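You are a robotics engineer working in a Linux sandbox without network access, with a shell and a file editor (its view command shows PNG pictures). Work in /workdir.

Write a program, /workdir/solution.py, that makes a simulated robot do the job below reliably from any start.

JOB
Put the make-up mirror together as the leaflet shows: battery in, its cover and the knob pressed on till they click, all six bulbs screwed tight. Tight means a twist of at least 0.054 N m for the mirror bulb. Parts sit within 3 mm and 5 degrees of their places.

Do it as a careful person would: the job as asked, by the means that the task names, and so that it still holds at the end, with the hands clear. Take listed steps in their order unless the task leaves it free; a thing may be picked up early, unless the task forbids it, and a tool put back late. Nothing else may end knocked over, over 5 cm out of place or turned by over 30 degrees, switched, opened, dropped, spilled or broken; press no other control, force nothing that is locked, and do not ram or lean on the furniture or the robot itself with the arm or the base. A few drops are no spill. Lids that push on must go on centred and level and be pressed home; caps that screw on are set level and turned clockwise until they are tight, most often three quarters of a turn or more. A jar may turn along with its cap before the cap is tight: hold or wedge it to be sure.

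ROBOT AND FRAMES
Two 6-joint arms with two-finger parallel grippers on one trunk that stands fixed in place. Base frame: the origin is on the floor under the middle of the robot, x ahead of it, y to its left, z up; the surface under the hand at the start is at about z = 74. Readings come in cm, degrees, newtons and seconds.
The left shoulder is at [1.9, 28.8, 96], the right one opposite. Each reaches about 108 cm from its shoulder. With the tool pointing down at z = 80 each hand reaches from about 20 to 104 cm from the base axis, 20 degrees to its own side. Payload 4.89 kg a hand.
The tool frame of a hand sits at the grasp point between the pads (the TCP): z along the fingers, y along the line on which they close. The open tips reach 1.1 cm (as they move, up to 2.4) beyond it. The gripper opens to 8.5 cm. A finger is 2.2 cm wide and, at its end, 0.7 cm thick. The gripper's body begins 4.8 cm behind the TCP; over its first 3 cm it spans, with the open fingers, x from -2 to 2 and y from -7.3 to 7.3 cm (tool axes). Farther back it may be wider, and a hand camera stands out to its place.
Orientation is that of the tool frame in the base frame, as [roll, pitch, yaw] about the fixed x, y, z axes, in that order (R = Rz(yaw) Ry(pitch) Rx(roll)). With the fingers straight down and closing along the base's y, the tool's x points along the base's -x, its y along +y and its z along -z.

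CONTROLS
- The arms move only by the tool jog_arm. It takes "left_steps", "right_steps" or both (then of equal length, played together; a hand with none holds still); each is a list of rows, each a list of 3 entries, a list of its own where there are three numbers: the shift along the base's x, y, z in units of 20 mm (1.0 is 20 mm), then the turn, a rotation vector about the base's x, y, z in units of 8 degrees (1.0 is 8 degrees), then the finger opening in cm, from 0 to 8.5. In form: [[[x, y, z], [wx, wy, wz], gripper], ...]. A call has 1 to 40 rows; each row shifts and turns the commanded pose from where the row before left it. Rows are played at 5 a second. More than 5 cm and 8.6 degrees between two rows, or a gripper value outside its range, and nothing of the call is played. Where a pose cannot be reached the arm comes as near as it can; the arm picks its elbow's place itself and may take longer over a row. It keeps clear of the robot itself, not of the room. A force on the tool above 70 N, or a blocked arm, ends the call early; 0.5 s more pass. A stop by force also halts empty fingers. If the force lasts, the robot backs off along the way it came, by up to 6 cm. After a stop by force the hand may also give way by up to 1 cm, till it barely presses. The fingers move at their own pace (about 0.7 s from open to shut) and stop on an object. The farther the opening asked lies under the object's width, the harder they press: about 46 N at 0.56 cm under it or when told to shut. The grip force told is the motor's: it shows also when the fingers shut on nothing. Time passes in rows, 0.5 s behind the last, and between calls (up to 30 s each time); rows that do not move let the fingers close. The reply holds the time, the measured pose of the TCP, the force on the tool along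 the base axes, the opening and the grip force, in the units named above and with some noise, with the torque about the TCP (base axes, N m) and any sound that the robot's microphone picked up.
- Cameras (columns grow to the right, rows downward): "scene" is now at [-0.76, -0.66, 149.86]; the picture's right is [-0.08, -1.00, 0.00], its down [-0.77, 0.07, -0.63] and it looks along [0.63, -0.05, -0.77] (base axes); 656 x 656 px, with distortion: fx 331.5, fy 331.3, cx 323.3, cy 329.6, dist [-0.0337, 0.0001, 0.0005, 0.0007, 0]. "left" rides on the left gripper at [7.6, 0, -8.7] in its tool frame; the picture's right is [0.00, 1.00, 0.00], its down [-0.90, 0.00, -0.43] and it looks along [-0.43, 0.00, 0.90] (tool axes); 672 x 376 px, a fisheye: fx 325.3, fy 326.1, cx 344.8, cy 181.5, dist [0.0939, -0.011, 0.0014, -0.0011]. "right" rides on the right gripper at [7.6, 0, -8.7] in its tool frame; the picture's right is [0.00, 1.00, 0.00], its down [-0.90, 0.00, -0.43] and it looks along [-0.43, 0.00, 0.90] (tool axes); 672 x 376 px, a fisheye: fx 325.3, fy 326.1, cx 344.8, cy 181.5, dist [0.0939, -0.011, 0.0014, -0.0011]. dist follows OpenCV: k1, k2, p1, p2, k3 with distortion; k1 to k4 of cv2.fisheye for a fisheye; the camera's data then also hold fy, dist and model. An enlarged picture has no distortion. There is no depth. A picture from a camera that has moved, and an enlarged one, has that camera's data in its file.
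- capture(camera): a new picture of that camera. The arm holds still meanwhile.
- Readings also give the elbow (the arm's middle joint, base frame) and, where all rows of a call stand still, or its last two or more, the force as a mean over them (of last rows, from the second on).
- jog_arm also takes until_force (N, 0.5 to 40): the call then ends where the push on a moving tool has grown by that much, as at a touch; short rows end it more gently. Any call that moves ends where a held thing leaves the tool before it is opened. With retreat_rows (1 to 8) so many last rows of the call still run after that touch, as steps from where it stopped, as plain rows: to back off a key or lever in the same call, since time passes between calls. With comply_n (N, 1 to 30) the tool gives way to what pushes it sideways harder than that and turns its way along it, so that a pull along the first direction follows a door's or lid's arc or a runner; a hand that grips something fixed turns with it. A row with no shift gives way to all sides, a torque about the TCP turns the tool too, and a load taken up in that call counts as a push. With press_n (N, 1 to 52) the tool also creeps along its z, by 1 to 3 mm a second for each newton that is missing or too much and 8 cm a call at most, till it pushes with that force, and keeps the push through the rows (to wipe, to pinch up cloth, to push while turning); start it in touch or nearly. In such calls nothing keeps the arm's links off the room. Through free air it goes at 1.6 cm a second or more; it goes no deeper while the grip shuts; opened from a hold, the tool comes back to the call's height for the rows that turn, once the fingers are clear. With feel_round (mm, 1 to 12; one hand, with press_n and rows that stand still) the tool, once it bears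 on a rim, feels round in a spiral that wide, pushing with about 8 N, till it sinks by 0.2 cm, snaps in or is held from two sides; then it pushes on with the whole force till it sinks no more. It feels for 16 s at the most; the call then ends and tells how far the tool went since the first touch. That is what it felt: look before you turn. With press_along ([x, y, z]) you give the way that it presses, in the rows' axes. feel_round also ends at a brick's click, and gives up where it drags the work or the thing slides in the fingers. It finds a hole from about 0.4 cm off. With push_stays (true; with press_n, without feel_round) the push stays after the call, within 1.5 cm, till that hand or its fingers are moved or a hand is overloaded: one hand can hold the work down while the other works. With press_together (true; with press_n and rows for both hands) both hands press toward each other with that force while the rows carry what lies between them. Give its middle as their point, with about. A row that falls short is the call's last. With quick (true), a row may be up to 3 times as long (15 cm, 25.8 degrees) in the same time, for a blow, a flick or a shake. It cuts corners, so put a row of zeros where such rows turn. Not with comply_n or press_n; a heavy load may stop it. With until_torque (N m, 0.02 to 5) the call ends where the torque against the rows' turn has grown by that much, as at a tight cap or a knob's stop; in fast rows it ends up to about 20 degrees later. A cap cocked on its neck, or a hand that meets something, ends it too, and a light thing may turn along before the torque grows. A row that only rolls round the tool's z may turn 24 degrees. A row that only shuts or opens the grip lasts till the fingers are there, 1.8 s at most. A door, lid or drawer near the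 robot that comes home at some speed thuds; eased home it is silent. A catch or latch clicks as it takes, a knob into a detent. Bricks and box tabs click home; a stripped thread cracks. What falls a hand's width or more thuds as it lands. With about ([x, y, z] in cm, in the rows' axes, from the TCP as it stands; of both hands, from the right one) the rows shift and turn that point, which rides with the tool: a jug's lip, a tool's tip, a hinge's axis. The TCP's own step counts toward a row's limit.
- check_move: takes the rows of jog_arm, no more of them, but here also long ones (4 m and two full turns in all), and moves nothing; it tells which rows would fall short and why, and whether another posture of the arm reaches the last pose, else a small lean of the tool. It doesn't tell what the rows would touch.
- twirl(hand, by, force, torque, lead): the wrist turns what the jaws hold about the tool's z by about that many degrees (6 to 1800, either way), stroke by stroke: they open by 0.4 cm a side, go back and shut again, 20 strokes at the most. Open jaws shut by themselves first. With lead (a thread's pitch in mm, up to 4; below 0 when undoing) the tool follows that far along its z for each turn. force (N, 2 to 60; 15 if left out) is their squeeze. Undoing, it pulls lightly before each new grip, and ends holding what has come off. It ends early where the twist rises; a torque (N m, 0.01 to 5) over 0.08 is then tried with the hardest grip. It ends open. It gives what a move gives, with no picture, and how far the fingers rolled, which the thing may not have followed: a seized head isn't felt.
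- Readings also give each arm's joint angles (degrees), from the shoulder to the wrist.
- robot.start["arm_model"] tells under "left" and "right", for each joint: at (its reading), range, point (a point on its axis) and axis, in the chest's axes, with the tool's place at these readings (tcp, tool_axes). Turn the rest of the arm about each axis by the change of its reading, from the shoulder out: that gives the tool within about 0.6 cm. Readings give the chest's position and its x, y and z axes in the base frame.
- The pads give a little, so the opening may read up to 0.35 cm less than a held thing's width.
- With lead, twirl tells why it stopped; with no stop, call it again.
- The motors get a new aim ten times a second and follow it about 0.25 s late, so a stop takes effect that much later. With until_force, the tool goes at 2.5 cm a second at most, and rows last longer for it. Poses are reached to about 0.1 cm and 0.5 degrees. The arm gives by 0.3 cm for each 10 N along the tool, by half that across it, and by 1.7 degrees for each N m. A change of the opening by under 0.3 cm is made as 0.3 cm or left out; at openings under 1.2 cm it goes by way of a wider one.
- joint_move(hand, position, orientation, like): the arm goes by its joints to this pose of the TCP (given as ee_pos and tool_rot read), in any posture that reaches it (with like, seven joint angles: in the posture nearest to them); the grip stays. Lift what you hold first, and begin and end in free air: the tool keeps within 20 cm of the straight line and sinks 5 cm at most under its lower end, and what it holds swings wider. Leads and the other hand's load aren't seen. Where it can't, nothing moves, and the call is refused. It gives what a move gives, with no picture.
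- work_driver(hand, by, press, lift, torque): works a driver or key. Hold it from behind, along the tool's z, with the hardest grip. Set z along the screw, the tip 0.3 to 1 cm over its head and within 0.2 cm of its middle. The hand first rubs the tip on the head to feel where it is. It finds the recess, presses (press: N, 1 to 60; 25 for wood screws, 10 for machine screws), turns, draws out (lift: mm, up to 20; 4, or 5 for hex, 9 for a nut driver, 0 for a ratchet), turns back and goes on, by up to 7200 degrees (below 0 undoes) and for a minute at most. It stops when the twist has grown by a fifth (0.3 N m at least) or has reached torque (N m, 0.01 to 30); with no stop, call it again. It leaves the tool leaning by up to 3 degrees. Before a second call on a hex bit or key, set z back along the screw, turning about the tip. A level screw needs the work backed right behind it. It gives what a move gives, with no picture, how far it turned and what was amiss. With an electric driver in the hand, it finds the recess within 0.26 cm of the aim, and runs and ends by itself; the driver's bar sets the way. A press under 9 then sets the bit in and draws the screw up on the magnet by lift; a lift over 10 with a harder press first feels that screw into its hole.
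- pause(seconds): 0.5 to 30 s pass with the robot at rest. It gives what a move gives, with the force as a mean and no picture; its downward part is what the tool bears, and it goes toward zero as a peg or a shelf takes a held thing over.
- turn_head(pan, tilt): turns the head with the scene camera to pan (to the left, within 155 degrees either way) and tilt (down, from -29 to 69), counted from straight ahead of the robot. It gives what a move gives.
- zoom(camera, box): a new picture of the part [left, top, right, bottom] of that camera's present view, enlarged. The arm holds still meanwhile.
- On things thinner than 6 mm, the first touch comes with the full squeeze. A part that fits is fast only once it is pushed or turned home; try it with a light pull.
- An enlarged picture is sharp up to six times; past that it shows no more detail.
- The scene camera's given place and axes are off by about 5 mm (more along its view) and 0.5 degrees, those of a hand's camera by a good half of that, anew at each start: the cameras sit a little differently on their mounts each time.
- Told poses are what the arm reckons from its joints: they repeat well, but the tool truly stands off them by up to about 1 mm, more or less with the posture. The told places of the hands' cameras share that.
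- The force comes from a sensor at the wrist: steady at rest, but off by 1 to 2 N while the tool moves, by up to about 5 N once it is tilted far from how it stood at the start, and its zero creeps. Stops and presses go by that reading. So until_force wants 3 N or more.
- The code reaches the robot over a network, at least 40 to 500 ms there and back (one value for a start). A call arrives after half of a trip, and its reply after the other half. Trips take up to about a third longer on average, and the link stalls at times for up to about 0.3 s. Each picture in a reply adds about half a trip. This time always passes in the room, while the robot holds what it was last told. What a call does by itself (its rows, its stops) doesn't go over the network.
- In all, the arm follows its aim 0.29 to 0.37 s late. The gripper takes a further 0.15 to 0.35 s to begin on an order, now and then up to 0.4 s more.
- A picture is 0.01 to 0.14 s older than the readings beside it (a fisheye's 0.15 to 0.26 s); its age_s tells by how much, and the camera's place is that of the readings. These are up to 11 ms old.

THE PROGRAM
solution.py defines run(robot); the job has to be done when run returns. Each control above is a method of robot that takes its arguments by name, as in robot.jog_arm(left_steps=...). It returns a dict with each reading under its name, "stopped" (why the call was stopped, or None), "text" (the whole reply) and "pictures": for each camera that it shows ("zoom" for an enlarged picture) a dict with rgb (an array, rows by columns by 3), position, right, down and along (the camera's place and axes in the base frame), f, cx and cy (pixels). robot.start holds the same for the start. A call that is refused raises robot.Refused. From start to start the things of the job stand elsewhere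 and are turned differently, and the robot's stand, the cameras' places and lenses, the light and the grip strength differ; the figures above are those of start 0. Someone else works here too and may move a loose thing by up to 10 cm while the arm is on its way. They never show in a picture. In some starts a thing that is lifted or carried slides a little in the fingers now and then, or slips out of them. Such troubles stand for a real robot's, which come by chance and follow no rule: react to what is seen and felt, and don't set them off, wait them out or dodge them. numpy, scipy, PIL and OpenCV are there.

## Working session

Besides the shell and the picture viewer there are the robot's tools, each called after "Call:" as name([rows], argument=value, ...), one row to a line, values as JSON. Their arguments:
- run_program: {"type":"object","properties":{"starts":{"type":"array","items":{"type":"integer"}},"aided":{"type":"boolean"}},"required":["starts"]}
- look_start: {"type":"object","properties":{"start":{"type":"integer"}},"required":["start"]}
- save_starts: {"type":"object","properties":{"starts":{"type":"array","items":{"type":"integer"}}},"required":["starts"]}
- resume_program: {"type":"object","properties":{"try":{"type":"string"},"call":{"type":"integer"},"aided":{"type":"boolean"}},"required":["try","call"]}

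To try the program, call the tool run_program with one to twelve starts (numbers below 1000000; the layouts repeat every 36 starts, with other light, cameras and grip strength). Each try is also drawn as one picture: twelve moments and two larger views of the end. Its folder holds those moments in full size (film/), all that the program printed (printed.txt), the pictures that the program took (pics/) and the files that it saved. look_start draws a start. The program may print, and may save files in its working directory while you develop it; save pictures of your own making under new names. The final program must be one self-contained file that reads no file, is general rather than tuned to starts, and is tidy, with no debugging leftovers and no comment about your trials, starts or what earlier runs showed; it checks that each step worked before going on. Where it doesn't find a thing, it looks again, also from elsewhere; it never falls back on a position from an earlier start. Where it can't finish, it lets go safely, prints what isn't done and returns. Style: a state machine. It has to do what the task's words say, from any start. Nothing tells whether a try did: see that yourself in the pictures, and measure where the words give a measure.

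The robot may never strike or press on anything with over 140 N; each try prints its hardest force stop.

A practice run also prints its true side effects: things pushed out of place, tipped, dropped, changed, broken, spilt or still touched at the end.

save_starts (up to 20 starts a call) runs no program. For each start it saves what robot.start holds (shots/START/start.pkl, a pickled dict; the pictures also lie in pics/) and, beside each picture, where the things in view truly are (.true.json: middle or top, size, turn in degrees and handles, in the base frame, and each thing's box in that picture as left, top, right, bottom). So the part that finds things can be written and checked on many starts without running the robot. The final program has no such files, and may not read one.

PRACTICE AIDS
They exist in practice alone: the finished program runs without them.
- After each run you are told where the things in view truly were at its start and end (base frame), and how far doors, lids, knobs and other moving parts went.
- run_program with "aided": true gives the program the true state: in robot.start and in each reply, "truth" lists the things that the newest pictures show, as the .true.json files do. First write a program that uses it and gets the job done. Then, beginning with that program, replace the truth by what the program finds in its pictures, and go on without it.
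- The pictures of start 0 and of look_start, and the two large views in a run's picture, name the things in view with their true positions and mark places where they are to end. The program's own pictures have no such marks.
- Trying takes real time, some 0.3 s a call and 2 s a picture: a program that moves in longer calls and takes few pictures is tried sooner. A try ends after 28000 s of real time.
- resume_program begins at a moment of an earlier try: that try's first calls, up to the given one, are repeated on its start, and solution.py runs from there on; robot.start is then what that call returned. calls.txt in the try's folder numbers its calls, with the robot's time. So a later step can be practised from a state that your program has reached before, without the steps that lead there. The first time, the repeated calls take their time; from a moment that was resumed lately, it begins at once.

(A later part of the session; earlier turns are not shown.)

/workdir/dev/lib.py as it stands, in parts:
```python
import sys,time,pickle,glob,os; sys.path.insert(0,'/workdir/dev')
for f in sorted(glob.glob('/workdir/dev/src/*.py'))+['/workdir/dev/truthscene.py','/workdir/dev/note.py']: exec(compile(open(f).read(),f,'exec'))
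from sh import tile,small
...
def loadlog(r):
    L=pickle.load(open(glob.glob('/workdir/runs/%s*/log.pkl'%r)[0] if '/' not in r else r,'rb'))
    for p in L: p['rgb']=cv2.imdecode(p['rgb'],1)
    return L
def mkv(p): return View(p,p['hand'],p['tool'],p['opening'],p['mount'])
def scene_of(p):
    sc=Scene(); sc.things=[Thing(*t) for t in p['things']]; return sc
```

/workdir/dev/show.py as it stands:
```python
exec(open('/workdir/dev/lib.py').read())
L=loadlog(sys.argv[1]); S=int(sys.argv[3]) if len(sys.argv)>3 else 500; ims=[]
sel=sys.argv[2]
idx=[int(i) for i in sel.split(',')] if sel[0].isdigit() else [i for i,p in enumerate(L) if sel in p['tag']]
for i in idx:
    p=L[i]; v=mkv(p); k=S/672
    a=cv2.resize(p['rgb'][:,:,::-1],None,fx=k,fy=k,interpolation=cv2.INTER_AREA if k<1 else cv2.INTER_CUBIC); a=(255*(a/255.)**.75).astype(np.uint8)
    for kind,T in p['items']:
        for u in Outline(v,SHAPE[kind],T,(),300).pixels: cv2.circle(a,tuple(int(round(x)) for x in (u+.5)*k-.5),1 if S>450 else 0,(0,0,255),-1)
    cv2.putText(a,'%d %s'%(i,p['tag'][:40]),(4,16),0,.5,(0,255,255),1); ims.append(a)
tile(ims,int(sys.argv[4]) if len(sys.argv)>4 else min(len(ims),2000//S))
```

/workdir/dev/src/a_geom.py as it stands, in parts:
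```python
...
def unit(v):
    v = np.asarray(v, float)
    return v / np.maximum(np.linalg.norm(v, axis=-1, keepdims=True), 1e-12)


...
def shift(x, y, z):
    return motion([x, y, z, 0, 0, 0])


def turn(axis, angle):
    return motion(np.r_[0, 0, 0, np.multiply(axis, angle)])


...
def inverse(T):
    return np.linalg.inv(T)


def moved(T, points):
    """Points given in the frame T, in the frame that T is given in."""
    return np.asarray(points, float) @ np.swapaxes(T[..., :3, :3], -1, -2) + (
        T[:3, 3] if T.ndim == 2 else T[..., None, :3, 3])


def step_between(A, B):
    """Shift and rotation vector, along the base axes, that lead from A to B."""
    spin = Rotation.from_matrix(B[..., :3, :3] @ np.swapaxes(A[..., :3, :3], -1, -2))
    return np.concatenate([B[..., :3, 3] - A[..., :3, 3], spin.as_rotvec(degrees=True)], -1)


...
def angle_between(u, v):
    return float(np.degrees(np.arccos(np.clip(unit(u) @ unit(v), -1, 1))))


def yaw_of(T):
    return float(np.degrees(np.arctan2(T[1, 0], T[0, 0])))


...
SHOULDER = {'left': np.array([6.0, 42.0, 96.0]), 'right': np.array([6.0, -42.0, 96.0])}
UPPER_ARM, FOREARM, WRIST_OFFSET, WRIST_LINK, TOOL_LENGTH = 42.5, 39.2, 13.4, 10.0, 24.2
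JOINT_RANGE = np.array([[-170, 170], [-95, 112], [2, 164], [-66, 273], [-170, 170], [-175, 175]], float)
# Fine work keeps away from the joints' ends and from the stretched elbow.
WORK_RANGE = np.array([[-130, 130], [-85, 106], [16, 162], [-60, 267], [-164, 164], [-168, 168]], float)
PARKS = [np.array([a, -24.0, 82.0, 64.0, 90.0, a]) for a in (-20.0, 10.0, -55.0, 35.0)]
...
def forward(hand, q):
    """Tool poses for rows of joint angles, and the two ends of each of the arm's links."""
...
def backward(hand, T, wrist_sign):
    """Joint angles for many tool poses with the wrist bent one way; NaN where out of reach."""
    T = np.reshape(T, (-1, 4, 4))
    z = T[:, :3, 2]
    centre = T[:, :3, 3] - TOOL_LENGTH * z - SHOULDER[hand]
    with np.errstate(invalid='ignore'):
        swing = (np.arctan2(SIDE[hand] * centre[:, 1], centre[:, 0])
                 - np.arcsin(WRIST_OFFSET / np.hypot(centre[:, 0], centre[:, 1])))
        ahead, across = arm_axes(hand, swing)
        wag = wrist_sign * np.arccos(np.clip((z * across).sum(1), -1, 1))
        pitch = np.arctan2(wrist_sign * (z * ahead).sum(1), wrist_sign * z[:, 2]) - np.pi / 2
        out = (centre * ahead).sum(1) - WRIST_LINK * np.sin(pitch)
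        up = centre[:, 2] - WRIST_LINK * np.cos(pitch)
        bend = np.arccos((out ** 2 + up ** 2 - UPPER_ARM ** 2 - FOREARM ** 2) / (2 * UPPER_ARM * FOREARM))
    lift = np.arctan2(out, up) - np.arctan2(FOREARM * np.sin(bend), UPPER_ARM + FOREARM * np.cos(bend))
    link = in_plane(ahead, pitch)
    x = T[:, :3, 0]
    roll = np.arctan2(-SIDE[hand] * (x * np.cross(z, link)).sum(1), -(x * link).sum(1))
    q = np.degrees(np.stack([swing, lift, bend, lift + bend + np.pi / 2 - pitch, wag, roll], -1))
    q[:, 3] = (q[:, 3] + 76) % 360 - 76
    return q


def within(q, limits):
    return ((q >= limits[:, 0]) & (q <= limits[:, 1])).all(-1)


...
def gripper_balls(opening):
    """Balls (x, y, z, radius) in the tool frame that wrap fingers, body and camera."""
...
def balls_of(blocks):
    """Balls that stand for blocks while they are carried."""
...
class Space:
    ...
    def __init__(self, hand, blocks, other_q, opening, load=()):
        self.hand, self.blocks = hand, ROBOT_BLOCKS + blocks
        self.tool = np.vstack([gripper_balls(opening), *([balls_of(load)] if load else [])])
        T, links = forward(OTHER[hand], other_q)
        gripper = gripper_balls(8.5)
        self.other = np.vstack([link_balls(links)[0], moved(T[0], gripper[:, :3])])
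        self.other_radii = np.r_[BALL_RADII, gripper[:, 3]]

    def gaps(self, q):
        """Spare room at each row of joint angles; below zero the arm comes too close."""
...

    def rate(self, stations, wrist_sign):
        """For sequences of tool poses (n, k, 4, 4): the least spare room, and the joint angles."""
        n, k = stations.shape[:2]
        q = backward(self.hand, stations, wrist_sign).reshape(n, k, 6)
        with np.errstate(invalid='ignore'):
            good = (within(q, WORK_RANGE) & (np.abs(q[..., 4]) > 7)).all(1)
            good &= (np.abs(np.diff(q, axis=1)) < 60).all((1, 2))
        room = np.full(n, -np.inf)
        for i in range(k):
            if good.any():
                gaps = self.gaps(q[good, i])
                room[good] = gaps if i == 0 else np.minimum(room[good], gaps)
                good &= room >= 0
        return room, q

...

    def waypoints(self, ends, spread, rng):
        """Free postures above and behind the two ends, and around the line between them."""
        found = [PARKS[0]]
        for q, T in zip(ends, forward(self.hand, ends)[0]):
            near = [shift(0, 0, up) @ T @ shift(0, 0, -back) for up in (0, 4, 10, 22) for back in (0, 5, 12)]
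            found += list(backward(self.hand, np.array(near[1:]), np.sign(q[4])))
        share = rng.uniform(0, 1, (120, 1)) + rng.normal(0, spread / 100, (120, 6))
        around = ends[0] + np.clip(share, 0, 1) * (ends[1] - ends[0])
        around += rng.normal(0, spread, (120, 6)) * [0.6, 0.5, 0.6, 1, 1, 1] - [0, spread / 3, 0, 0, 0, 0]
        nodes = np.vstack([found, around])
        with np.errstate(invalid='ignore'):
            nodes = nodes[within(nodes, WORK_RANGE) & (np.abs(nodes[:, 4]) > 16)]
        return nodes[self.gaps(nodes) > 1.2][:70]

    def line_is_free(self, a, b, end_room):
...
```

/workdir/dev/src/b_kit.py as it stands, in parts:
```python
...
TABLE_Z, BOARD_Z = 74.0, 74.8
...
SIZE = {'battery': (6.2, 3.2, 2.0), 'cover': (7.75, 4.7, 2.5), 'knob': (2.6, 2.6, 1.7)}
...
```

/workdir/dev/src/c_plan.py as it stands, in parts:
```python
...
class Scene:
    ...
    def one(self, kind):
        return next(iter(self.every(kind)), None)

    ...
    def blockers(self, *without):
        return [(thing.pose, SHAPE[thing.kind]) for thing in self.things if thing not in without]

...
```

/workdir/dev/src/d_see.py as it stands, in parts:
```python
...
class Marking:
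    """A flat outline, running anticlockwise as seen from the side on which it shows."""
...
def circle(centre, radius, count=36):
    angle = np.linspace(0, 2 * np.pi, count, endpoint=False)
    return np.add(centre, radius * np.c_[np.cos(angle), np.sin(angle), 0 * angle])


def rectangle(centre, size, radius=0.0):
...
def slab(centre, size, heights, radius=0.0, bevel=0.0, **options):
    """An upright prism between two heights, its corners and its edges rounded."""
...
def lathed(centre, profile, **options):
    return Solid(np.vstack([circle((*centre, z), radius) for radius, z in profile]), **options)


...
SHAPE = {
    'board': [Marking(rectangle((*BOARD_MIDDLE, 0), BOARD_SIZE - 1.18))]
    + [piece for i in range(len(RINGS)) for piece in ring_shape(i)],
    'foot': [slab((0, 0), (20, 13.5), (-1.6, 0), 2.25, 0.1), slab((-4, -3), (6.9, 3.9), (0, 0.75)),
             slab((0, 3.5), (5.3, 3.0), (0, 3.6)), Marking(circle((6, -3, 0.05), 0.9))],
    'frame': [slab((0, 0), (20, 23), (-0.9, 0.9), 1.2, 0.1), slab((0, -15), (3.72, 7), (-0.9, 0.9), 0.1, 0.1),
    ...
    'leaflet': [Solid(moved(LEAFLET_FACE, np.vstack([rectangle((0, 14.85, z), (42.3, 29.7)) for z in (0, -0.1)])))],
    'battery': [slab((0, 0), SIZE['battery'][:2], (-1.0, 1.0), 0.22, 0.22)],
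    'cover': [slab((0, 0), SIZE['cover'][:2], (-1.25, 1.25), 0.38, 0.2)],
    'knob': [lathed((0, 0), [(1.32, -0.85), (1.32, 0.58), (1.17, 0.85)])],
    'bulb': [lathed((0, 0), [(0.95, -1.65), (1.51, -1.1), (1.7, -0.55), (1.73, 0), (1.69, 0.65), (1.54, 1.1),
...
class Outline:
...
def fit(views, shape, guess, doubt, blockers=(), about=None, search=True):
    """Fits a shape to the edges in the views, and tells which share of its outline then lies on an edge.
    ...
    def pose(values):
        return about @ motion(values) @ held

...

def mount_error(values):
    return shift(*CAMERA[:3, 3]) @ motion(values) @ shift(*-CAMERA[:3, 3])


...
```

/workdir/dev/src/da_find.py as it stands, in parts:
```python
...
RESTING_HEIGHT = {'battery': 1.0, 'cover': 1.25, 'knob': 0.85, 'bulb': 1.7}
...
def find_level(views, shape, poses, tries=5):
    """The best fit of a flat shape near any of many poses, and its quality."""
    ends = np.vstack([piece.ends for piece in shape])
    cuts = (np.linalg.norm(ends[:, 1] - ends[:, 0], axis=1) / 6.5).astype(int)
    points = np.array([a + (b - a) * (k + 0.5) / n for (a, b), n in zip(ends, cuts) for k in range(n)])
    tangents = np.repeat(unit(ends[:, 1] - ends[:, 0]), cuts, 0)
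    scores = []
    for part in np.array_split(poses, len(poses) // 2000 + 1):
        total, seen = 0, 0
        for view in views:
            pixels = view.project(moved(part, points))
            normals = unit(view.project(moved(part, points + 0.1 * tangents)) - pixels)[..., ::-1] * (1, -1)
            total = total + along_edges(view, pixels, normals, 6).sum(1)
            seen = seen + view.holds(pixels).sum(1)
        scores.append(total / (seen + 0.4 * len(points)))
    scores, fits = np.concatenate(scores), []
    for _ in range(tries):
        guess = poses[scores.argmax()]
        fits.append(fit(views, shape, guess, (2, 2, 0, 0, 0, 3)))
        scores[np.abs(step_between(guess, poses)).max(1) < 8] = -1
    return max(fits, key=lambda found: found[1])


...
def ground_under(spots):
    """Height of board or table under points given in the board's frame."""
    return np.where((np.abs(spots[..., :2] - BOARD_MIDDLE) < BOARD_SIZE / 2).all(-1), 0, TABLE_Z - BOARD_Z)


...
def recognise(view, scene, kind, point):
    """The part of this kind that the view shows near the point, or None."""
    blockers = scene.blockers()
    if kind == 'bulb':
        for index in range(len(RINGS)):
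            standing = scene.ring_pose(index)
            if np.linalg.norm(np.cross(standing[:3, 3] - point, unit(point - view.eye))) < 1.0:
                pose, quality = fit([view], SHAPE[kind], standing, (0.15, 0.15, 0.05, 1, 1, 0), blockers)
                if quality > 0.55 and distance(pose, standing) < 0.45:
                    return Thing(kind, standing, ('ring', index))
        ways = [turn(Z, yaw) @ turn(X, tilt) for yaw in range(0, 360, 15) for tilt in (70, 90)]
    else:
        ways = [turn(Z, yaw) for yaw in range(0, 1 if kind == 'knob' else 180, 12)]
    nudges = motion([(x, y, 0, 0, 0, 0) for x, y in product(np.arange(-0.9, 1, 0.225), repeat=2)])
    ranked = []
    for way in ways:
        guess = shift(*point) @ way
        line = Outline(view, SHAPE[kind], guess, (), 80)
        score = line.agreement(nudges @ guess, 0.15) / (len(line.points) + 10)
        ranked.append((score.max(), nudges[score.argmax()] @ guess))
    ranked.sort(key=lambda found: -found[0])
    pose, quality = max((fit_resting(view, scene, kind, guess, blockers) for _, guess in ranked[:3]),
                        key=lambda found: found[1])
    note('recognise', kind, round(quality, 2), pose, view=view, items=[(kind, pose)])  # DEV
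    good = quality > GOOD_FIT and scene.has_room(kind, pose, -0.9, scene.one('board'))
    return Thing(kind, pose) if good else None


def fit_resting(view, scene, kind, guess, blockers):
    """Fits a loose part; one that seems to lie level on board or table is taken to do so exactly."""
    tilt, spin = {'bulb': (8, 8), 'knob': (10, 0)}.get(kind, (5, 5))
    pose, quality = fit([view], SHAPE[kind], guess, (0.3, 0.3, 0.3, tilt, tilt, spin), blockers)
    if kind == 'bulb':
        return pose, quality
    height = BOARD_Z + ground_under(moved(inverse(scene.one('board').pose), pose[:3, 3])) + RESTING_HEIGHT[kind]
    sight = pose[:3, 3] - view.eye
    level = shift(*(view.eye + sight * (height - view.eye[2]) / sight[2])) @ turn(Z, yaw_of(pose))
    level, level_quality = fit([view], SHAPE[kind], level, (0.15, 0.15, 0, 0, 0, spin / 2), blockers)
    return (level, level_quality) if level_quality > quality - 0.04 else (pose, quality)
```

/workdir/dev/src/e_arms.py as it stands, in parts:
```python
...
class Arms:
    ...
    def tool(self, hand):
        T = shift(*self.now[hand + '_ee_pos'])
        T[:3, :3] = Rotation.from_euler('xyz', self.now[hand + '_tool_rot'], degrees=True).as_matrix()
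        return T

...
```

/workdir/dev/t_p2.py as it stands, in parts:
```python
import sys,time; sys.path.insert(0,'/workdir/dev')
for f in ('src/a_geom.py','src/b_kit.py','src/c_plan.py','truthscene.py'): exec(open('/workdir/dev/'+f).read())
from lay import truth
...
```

View /workdir/v1.png

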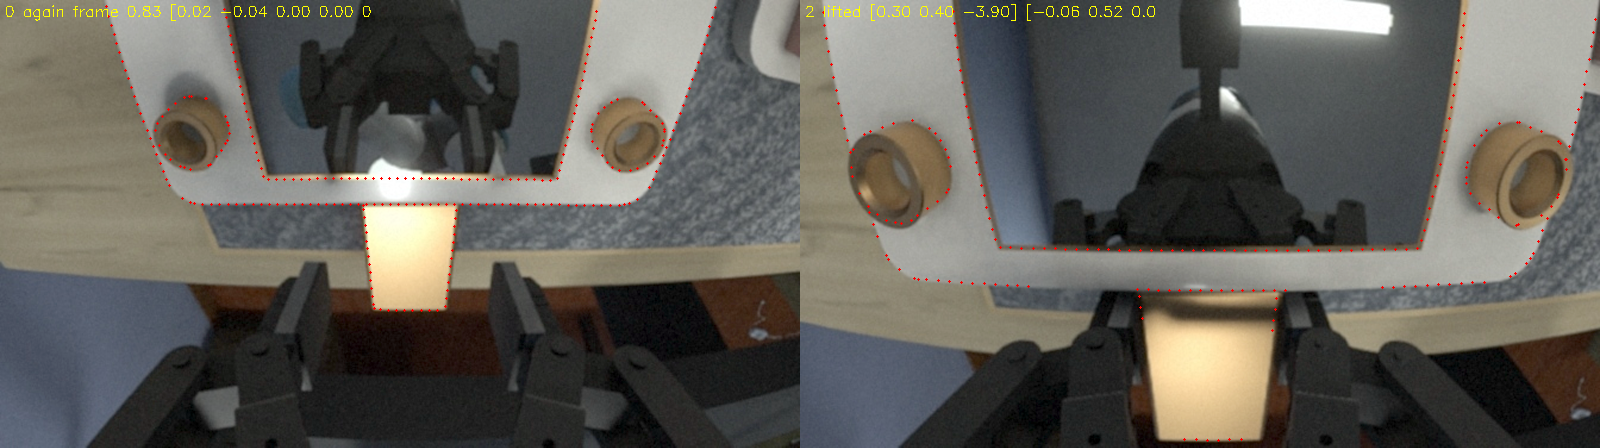

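```bash
cd /workdir; cat runs/011_start9/notes.txt | cut -c1-170 | grep -v survey | head -90; grep -n "heard" runs/011_start9/*.txt | head -5 | cut -c1-300; ls runs/011_start9
```

```text
9 c6 board 0.76 [54.09 17.89 74.80]@-90
27 c12 calibrate right 0.87 [-0.07 0.14 0.25 0.04 0.06 -0.04] |foo err [-0.09 0.04 -0.00] tilt 0/0
48 c19 calibrate left 0.87 [0.09 0.06 -0.29 -0.04 -0.02 -0.06] |foo err [-0.08 -0.04 -0.00] tilt 0/0
53 c22 recognise battery 0.89 [39.14 19.91 75.80]@152 |bat err [0.04 0.01 0.00] tilt 0/0 #1
53 c23 recognise bulb 0.73 [46.67 4.17 76.55]@138 |bul err [-0.00 0.02 -0.06] tilt 90/82 #2
53 c24 recognise bulb 0.61 [50.16 -18.70 75.76]@15 |bul err [0.04 0.04 0.08] tilt 92/91 #3
53 c25 recognise bulb 0.58 [37.18 -23.61 75.84]@30 |bul err [0.05 0.15 0.18] tilt 90/92 #4
53 c26 recognise bulb 0.56 [56.50 -20.29 75.73]@5 |bul err [0.02 -0.02 0.03] tilt 90/89 #5
53 c27 recognise bulb 0.32 [46.14 -1.63 76.39]@114 |bul err [-0.50 -5.44 -0.72] tilt 90/45 #6
53 c28 recognise bulb 0.38 [61.55 -11.95 76.42]@-109 |bul err [5.93 7.17 0.48] tilt 90/73 #7
53 c29 recognise knob 0.77 [45.39 -1.94 75.65]@-0 |kno err [-0.01 -0.04 0.05] tilt 0/0 #8
65 c32 recognise cover 0.79 [68.92 -17.17 75.58]@133 |cov err [-0.18 -0.17 -0.12] tilt 6/6 #10
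65 c33 recognise bulb 0.19 [63.17 21.03 76.50]@-45 |bul err [-0.52 -5.35 0.08] tilt 90/95 #11
65 c34 recognise bulb 0.28 [63.01 -14.53 76.47]@51 |bul err [5.94 5.42 0.81] tilt 90/92 #12
70 c37 recognise bulb 0.59 [63.34 27.15 76.59]@-86 |bul err [-0.16 0.19 -0.24] tilt 90/67 #14
70 c38 recognise bulb 0.59 [74.12 -12.74 75.66]@-42 |bul err [-0.19 -0.09 -0.03] tilt 90/90 #15
70 c38 things 0.69 |foo err [-0.08 -0.04 -0.00] tilt 0/0 |fra err [-0.06 -0.05 -0.00] tilt 0/0 |lea err [-0.32 0.18 0.00] tilt 0/0 |bat err [0.04 0.01 0.00] tilt 0/0 |bul
85 c42 again battery 0.82 [-0.65 0.20 -0.08 -6.91 -14.56 -0.33] |bat err [-0.60 0.22 -0.08] tilt 0/16 #16
93 c45 gripped battery 3.20 49.30 [-0.30 0.80 0.80]
98 c48 held battery 0.73 [0.21 0.08 0.14 0.03 -3.73 0.46] |bat err [-0.10 0.35 -0.02] tilt 16/3 #17
98 c48 base foot 0.75 [-0.07 0.04 0.00 0.00 0.00 -0.07] |foo err [-0.14 0.00 -0.00] tilt 0/0 #18
103 c53 held battery 0.77 [-0.01 -0.00 0.12 -0.03 -2.16 0.40] |bat err [-0.10 0.45 -0.19] tilt 12/2 #19
103 c53 base foot 0.82 [0.03 -0.01 0.00 0.00 0.00 0.09] |foo err [-0.11 -0.00 -0.00] tilt 0/0 #20
111 c59 above [-0.01 0.03 1.11 0.09 0.09 0.02] [0.10 3.20 0.30] |bat err [-0.12 0.43 -0.19] tilt 10/0
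112 c60 lowered stopped in row 3 (left hand): the force on the tool changed by as much as was asked; the commanded pose now lies on the row's line, as far along as the to
128 c66 again cover 0.86 [0.15 0.10 0.11 0.14 -0.94 0.23] |cov err [-0.03 0.03 -0.01] tilt 6/6 #21
135 c69 gripped cover 4.64 47.30 [-0.70 0.40 4.90]
141 c72 held cover 0.73 [0.06 -0.11 0.36 -0.25 2.99 -0.45] |cov err [-0.06 0.07 0.26] tilt 0/3 #22
141 c72 base foot 0.83 [0.07 0.01 0.00 0.00 0.00 0.32] |foo err [-0.04 0.00 -0.00] tilt 0/0 #23
151 c80 above [0.04 0.03 2.08 0.18 -0.12 -0.16] [-0.10 0.30 -0.40] |cov err [-0.11 0.13 0.23] tilt 3/0
155 c81 lowered stopped in row 15 (right hand): the force on the tool changed by as much as was asked; the commanded pose now lies on the row's line, as far along as the 
168 c87 touch [0.04 0.01 0.12 0.00 -0.40 0.16] [-0.10 0.20 1.40] 
170 c88 press 15 [0.04 0.03 0.07 0.20 -0.50 0.16] [-1.90 -0.40 14.00] 
172 c89 press 25 [0.03 0.01 -0.07 0.10 -0.60 0.06] [-4.60 -5.00 25.10] heard: snap
188 c95 again knob 0.79 [-0.01 -0.09 0.00 0.00 0.00 -0.00] |kno err [-0.02 -0.14 0.05] tilt 0/0 #24
195 c98 gripped knob 2.57 49.00 [0.50 0.30 1.20]
200 c101 held knob 0.77 [0.00 0.01 0.07 -0.10 -1.09 0.00] |kno err [0.02 -0.12 -0.06] tilt 0/1 #25
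200 c101 base foot 0.85 [0.06 -0.10 0.00 0.00 0.00 -0.24] |foo err [0.02 -0.10 -0.00] tilt 0/0 #26
210 c109 above [0.02 -0.00 1.03 -0.13 -0.33 0.25] [0.10 0.30 0.00] |kno err [-0.05 -0.10 -0.02] tilt 1/0
212 c110 lowered stopped in row 8 (left hand): the force on the tool changed by as much as was asked; the commanded pose now lies on the row's line, as far along as the t
225 c116 touch [0.05 -0.03 0.01 -0.06 -0.21 0.00] [0.20 0.60 0.90] 
227 c117 press 15 [0.08 -0.05 -0.01 -0.01 -0.51 0.00] [-0.30 1.00 14.70] 
229 c118 press 25 [0.10 -0.05 -0.03 -0.01 -0.51 0.00] [-2.80 2.50 24.40] 
231 c119 press 35 [0.09 -0.03 -0.13 -0.01 -0.51 0.00] [-4.90 3.20 34.50] heard: snap
244 c124 again bulb 0.71 [-0.07 0.07 -0.03 -1.97 0.78 0.67] |bul err [-0.07 0.08 -0.06] tilt 90/84 #27
251 c127 gripped bulb 3.31 18.70 [-1.30 1.80 -3.30]
259 c130 held bulb 0.46 [0.44 0.02 0.08 -0.15 3.65 0.14] |bul err [-0.02 -0.03 0.06] tilt 5/4 #28
259 c130 base board 0.72 [0.13 -0.00 0.00 0.00 0.00 -0.05] #29
261 c132 held bulb 0.50 [0.05 0.01 -0.03 -0.01 -0.23 -0.04] |bul err [0.04 -0.01 0.07] tilt 1/0 #30
261 c132 base board 0.74 [0.01 0.05 0.00 0.00 0.00 0.03] #31
262 c133 above [0.01 -0.01 1.69 0.15 0.34 -0.19] [-2.00 1.80 -2.40] |bul err [0.00 -0.01 0.07] tilt 1/0
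266 c134 lowered stopped in row 16 (left hand): the force on the tool changed by as much as was asked; the commanded pose now lies on the row's line, as far along as the 
284 c140 again bulb 0.71 [-0.08 -0.09 -0.14 -2.60 -2.98 2.84] |bul err [-0.06 0.03 -0.01] tilt 90/88 #32
295 c146 gripped bulb 3.35 17.90 [0.30 -0.70 2.00]
303 c149 held bulb 0.54 [-0.13 0.14 0.02 -0.49 1.41 0.12] |bul err [-0.08 0.16 0.03] tilt 1/1 #33
303 c149 base board 0.78 [-0.24 0.05 0.00 0.00 0.00 0.30] #34
312 c156 above [0.01 0.02 1.69 0.06 0.22 -0.05] [-0.80 -0.70 0.40] |bul err [-0.08 0.15 -0.03] tilt 0/0
316 c157 lowered None [-0.00 0.03 0.01 0.04 0.15 -0.11] [-1.00 0.00 3.10] heard: snap
333 c163 again frame 0.79 [0.04 -0.04 0.00 0.00 0.00 -0.08] |fra err [-0.02 -0.08 -0.00] tilt 0/0 #35
340 c166 gripped frame 4.02 48.00 [-1.20 -0.40 0.60]
355 c170 held frame 0.35 [0.09 0.01 1.54 -0.14 -5.87 0.03] |fra err [-2.29 -0.02 0.81] tilt 70/84 #36
355 c170 SETBACK the frame has shifted in the fingers
355 c170 end cpu 22
runs/011_start9/notes.txt:37:172 c89 press 25 [0.03 0.01 -0.07 0.10 -0.60 0.06] [-4.60 -5.00 25.10] heard: snap
runs/011_start9/notes.txt:43:212 c110 lowered stopped in row 8 (left hand): the force on the tool changed by as much as was asked; the commanded pose now lies on the row's line, as far along as the tool got [0.03 -0.05 0.49 -0.13 -0.33 0.25] [-0.20 0.00 0.70] heard: snap
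runs/011_start9/notes.txt:47:231 c119 press 35 [0.09 -0.03 -0.13 -0.01 -0.51 0.00] [-4.90 3.20 34.50] heard: snap
runs/011_start9/notes.txt:55:266 c134 lowered stopped in row 16 (left hand): the force on the tool changed by as much as was asked; the commanded pose now lies on the row's line, as far along as the tool got [0.02 -0.00 0.03 0.15 0.34 -0.19] [-1.20 1.60 -1.20] heard: snap
runs/011_start9/notes.txt:61:316 c157 lowered None [-0.00 0.03 0.01 0.04 0.15 -0.11] [-1.00 0.00 3.10] heard: snap
calls.txt
film
film.png
log.pkl
notes.txt
pics
printed.txt
solution.py
states.pkl
```

```bash
cd /workdir; cat dev/t_f3.py | head -50
```

```text
exec(open('/workdir/dev/lib.py').read())
C=pickle.load(open('/workdir/dev/cal.pkl','rb')); ims=[]
for r in [RUNS[int(i)] for i in sys.argv[1].split(',')]:
    L,sc=load(r)
    W=[mk(p,C[r,p['hand']][0]) for p in L if p['tag'] in('kit','surveyL','surveyR')]
    s=Scene(); s.things=sc.things[:4]; LOG.clear()
    for k,n in COUNT.items(): find_parts(W,s,k,n)
    for v in W[1:3]: ims.append(draw(v,[(SHAPE[k],T) for k,_,q,T in LOG],3)[:,:1400] if v is W[1] else draw(v,[(SHAPE[k],T) for k,_,q,T in LOG],3)[:,500:1900])
tile(ims,2)
```

```bash
cd /workdir; python dev/show.py 011 24,25,16,22,28,33 660 3
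```

```text
(no output)
```

View /workdir/v1.png

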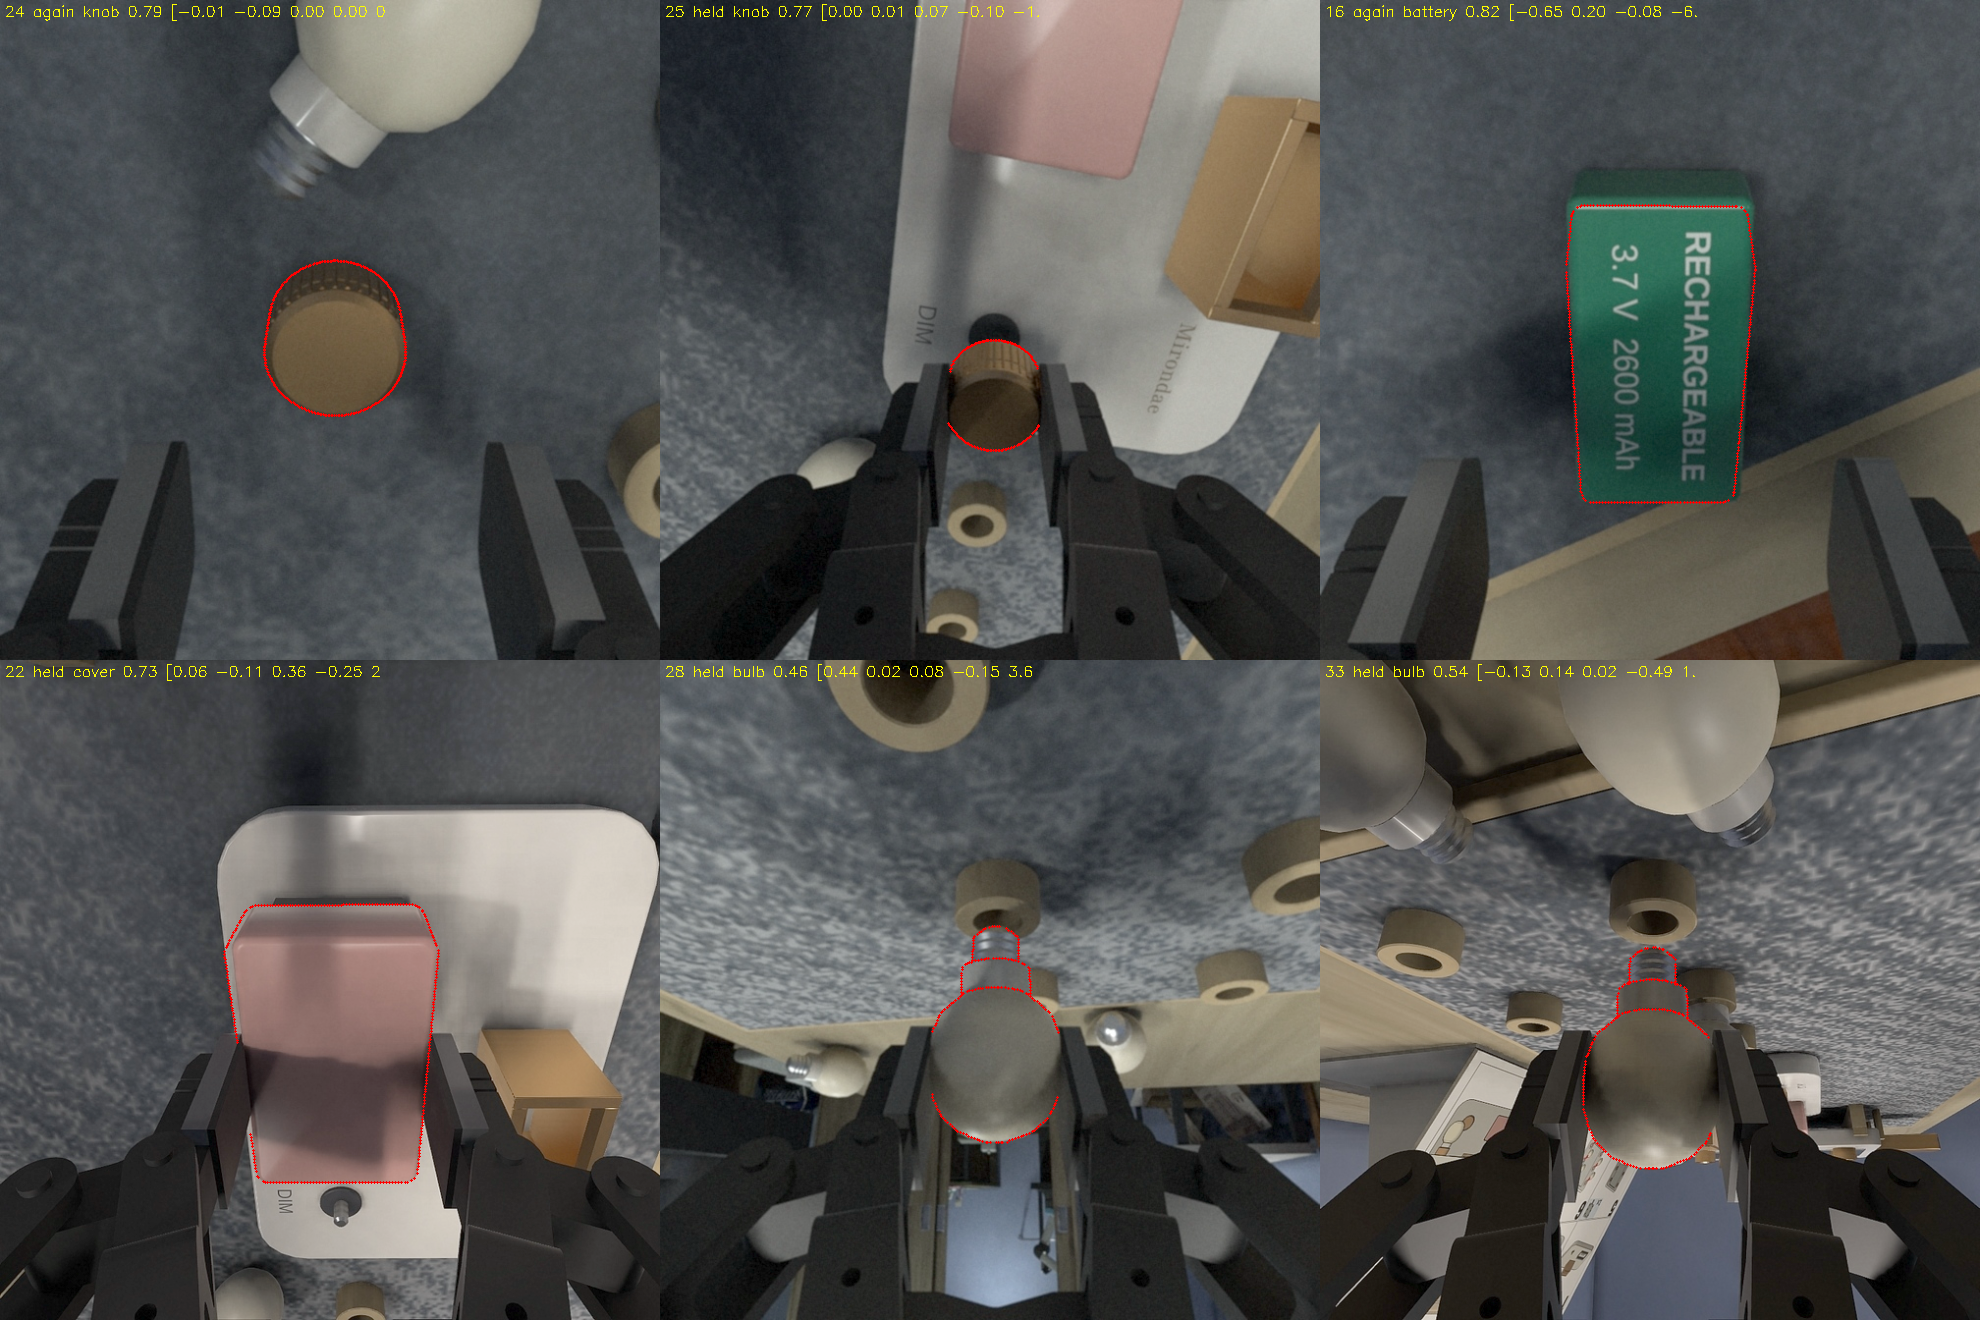

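```bash
cd /workdir; cp -r dev/src dev/src_v1; python - <<'E'
import re
def sub(f,a,b,n=1):
    p='/workdir/dev/src/'+f; s=open(p).read(); assert s.count(a)>=1,(f,a); open(p,'w').write(s.replace(a,b) if n==0 else s.replace(a,b,n))
sub('a_geom.py','''JOINT_RANGE = np.array([[-170, 170], [-95, 112], [2, 164], [-66, 273], [-170, 170], [-175, 175]], float)
# Fine work keeps away from the joints' ends and from the stretched elbow.
WORK_RANGE = np.array([[-130, 130], [-85, 106], [16, 162], [-60, 267], [-164, 164], [-168, 168]], float)''',
'''# The joints' ranges, less a margin at their ends and at the stretched elbow.
WORK_RANGE = np.array([[-130, 130], [-85, 106], [9, 162], [-60, 267], [-164, 164], [-168, 168]], float)''')
sub('a_geom.py','''def within(q, limits):
    return ((q >= limits[:, 0]) & (q <= limits[:, 1])).all(-1)''','''def workable(q):
    with np.errstate(invalid='ignore'):
        return ((q >= WORK_RANGE[:, 0]) & (q <= WORK_RANGE[:, 1])).all(-1)''')
sub('a_geom.py','''        self.tool = np.vstack([gripper_balls(opening), *([balls_of(load)] if load else [])])
''','''        self.tool = gripper_balls(opening)
        if load:
            balls = balls_of(load)
            balls[:, 3] += 0.06 * np.linalg.norm(balls[:, :3], axis=1)      # it may tilt between the pads
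            self.tool = np.vstack([self.tool, balls])
''')
sub('a_geom.py','''    def rate(self, stations, wrist_sign):''','''    def rate(self, stations, wrist_sign, slack=0.0):''')
sub('a_geom.py','''            good = (within(q, WORK_RANGE) & (np.abs(q[..., 4]) > 7)).all(1)''','''            good = (workable(q) & (np.abs(q[..., 4]) > 7)).all(1)''')
sub('a_geom.py','''                gaps = self.gaps(q[good, i])
''','''                gaps = self.gaps(q[good, i]) + slack
''')
sub('a_geom.py','''        with np.errstate(invalid='ignore'):
            nodes = nodes[within(nodes, WORK_RANGE) & (np.abs(nodes[:, 4]) > 16)]
''','''        nodes = nodes[workable(nodes)]
        nodes = nodes[np.abs(nodes[:, 4]) > 16]
''')
sub('a_geom.py','''    def waypoints(self, ends, spread, rng):''','''    def way_out(self, q, narrower):
        """The nearest joint angles above or behind these that are free in a narrower space too, or None."""
        T = forward(self.hand, q)[0][0]
        homeward = unit((SHOULDER[self.hand] - T[:3, 3]) * (1, 1, 0))
        ways = sorted(product((0, 2, 4, 7, 11), (0, 3, 6), (0, 0.7)), key=lambda way: way[0] * (1 + way[2]) + way[1])
        tools = np.array([shift(*(up * (Z + home * homeward))) @ T @ shift(0, 0, -back) for up, back, home in ways])
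        nodes = np.vstack([q, backward(self.hand, tools[1:], np.sign(q[4]))])
        nodes = nodes[workable(nodes)]
        nodes = nodes[np.abs(nodes - q).max(1) < 45]
        room = np.array([min(self.gaps(q)[0] - 0.15, 0.3), 0.3])
        clear = nodes[narrower.gaps(nodes) > 0.3] if len(nodes) else []
        return next((node for node in clear if self.line_is_free(q, node, room)), None)

    def waypoints(self, ends, spread, rng):''')
sub('d_see.py','''    'battery': [slab((0, 0), SIZE['battery'][:2], (-1.0, 1.0), 0.22, 0.22)],
    'cover': [slab((0, 0), SIZE['cover'][:2], (-1.25, 1.25), 0.38, 0.2)],
    'knob': [lathed((0, 0), [(1.32, -0.85), (1.32, 0.58), (1.17, 0.85)])],''','''    'battery': [slab((0, 0), SIZE['battery'][:2], (-1.0, 1.0), 0.22, 0.22),
                Marking(rectangle((0, 0, 0.94), np.subtract(SIZE['battery'][:2], 0.12), 0.16))],
    'cover': [slab((0, 0), SIZE['cover'][:2], (-1.25, 1.25), 0.38, 0.2),
              Marking(rectangle((0, 0, 1.195), np.subtract(SIZE['cover'][:2], 0.11), 0.32))],
    'knob': [lathed((0, 0), [(1.32, -0.85), (1.32, 0.58), (1.17, 0.85)]), Marking(circle((0, 0, 0.85), 1.17))],''')
sub('da_find.py','''    pose, quality = fit([view], SHAPE[kind], guess, (0.3, 0.3, 0.3, tilt, tilt, spin), blockers)
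    if kind == 'bulb':
        return pose, quality
    height = BOARD_Z + ground_under(moved(inverse(scene.one('board').pose), pose[:3, 3])) + RESTING_HEIGHT[kind]
    sight = pose[:3, 3] - view.eye
    level = shift(*(view.eye + sight * (height - view.eye[2]) / sight[2])) @ turn(Z, yaw_of(pose))
    level, level_quality = fit([view], SHAPE[kind], level, (0.15, 0.15, 0, 0, 0, spin / 2), blockers)
    return (level, level_quality) if level_quality > quality - 0.04 else (pose, quality)''','''    pose, quality = fit([view], SHAPE[kind], guess, (0.3, 0.3, 0.3, tilt, tilt, spin), blockers)
    if kind == 'bulb':
        return pose, quality

    def levelled(T):
        height = BOARD_Z + ground_under(moved(inverse(scene.one('board').pose), T[:3, 3])) + RESTING_HEIGHT[kind]
        sight = T[:3, 3] - view.eye
        level = shift(*(view.eye + sight * (height - view.eye[2]) / sight[2])) @ turn(Z, yaw_of(T))
        return fit([view], SHAPE[kind], level, (0.15, 0.15, 0, 0, 0, spin / 2), blockers)

    level, level_quality = best_of(levelled(T) for T in (guess, pose))
    return (level, level_quality) if level_quality > quality - 0.04 else (pose, quality)''')
sub('da_find.py','''    pose, quality = max((fit_resting(view, scene, kind, guess, blockers) for _, guess in ranked[:3]),
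                        key=lambda found: found[1])''','''    pose, quality = best_of(fit_resting(view, scene, kind, guess, blockers) for _, guess in ranked[:3])''')
sub('da_find.py','''    return max(fits, key=lambda found: found[1])''','''    return best_of(fits)''')
sub('d_see.py','''def mount_error(values):''','''def best_of(fits):
    return max(fits, key=lambda found: found[1])


def mount_error(values):''')
E
cat > dev/t_d.py <<'E'
exec(open('/workdir/dev/lib.py').read())
L=loadlog('011')
for i in (1,8,10,16,21,24,17,19,22,25):
    p=L[i]; v=mkv(p); sc=scene_of(p); k,T=p['items'][0]; th=sc.one(k); g=th.pose if th and i in (16,21,24) else T
    sc.things=[t for t in sc.things if t.kind!=k]
    if 'held' in p['tag']:
        P,q=fit([v],SHAPE[k],T,(0.2,0.04,0.1,.5,3,.5 if k!='knob' else 0),about=v.tool@shift(*(inverse(v.tool)@T)[:3,3]))
    else: P,q=fit_resting(v,sc,k,g,sc.blockers())
    print(p['tag'][:150]); print('    ',round(q,2),step_between(T,P),'tilt',round(angle_between(P[:3,2],Z),1))
E
python dev/t_d.py
```

```text
recognise battery 0.89 [39.14 19.91 75.80]@152 |bat err [0.04 0.01 0.00] tilt 0/0
     0.87 [-0.   -0.    0.    0.    0.    0.08] tilt 0.0
recognise knob 0.77 [45.39 -1.94 75.65]@-0 |kno err [-0.01 -0.04 0.05] tilt 0/0
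     0.82 [0.01 0.02 0.   0.   0.   0.  ] tilt 0.0
recognise cover 0.79 [68.92 -17.17 75.58]@133 |cov err [-0.18 -0.17 -0.12] tilt 6/6
     0.7 [-0.04  0.02  0.06  0.36 -0.5  -0.12] tilt 6.6
again battery 0.82 [-0.65 0.20 -0.08 -6.91 -14.56 -0.33] |bat err [-0.60 0.22 -0.08] tilt 0/16
     0.84 [ 0.47 -0.27  0.08  6.92 14.55  0.27] tilt 0.0
again cover 0.86 [0.15 0.10 0.11 0.14 -0.94 0.23] |cov err [-0.03 0.03 -0.01] tilt 6/6
     0.78 [ 0.01  0.01  0.09  1.62  1.18 -0.2 ] tilt 7.7
again knob 0.79 [-0.01 -0.09 0.00 0.00 0.00 -0.00] |kno err [-0.02 -0.14 0.05] tilt 0/0
     0.74 [0.   0.02 0.   0.   0.   0.  ] tilt 0.0
held battery 0.73 [0.21 0.08 0.14 0.03 -3.73 0.46] |bat err [-0.10 0.35 -0.02] tilt 16/3
     0.63 [-0.   -0.   -0.05  1.72  0.06 -0.29] tilt 5.2
held battery 0.77 [-0.01 -0.00 0.12 -0.03 -2.16 0.40] |bat err [-0.10 0.45 -0.19] tilt 12/2
     0.8 [-0.01 -0.37  0.21  6.37  0.03  0.2 ] tilt 8.5
held cover 0.73 [0.06 -0.11 0.36 -0.25 2.99 -0.45] |cov err [-0.06 0.07 0.26] tilt 0/3
     0.66 [ 0.    0.   -0.01 -0.11 -0.06  0.08] tilt 2.9
held knob 0.77 [0.00 0.01 0.07 -0.10 -1.09 0.00] |kno err [0.02 -0.12 -0.06] tilt 0/1
     0.75 [ 0.01 -0.03 -0.04  1.41  0.3  -0.  ] tilt 0.4
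```

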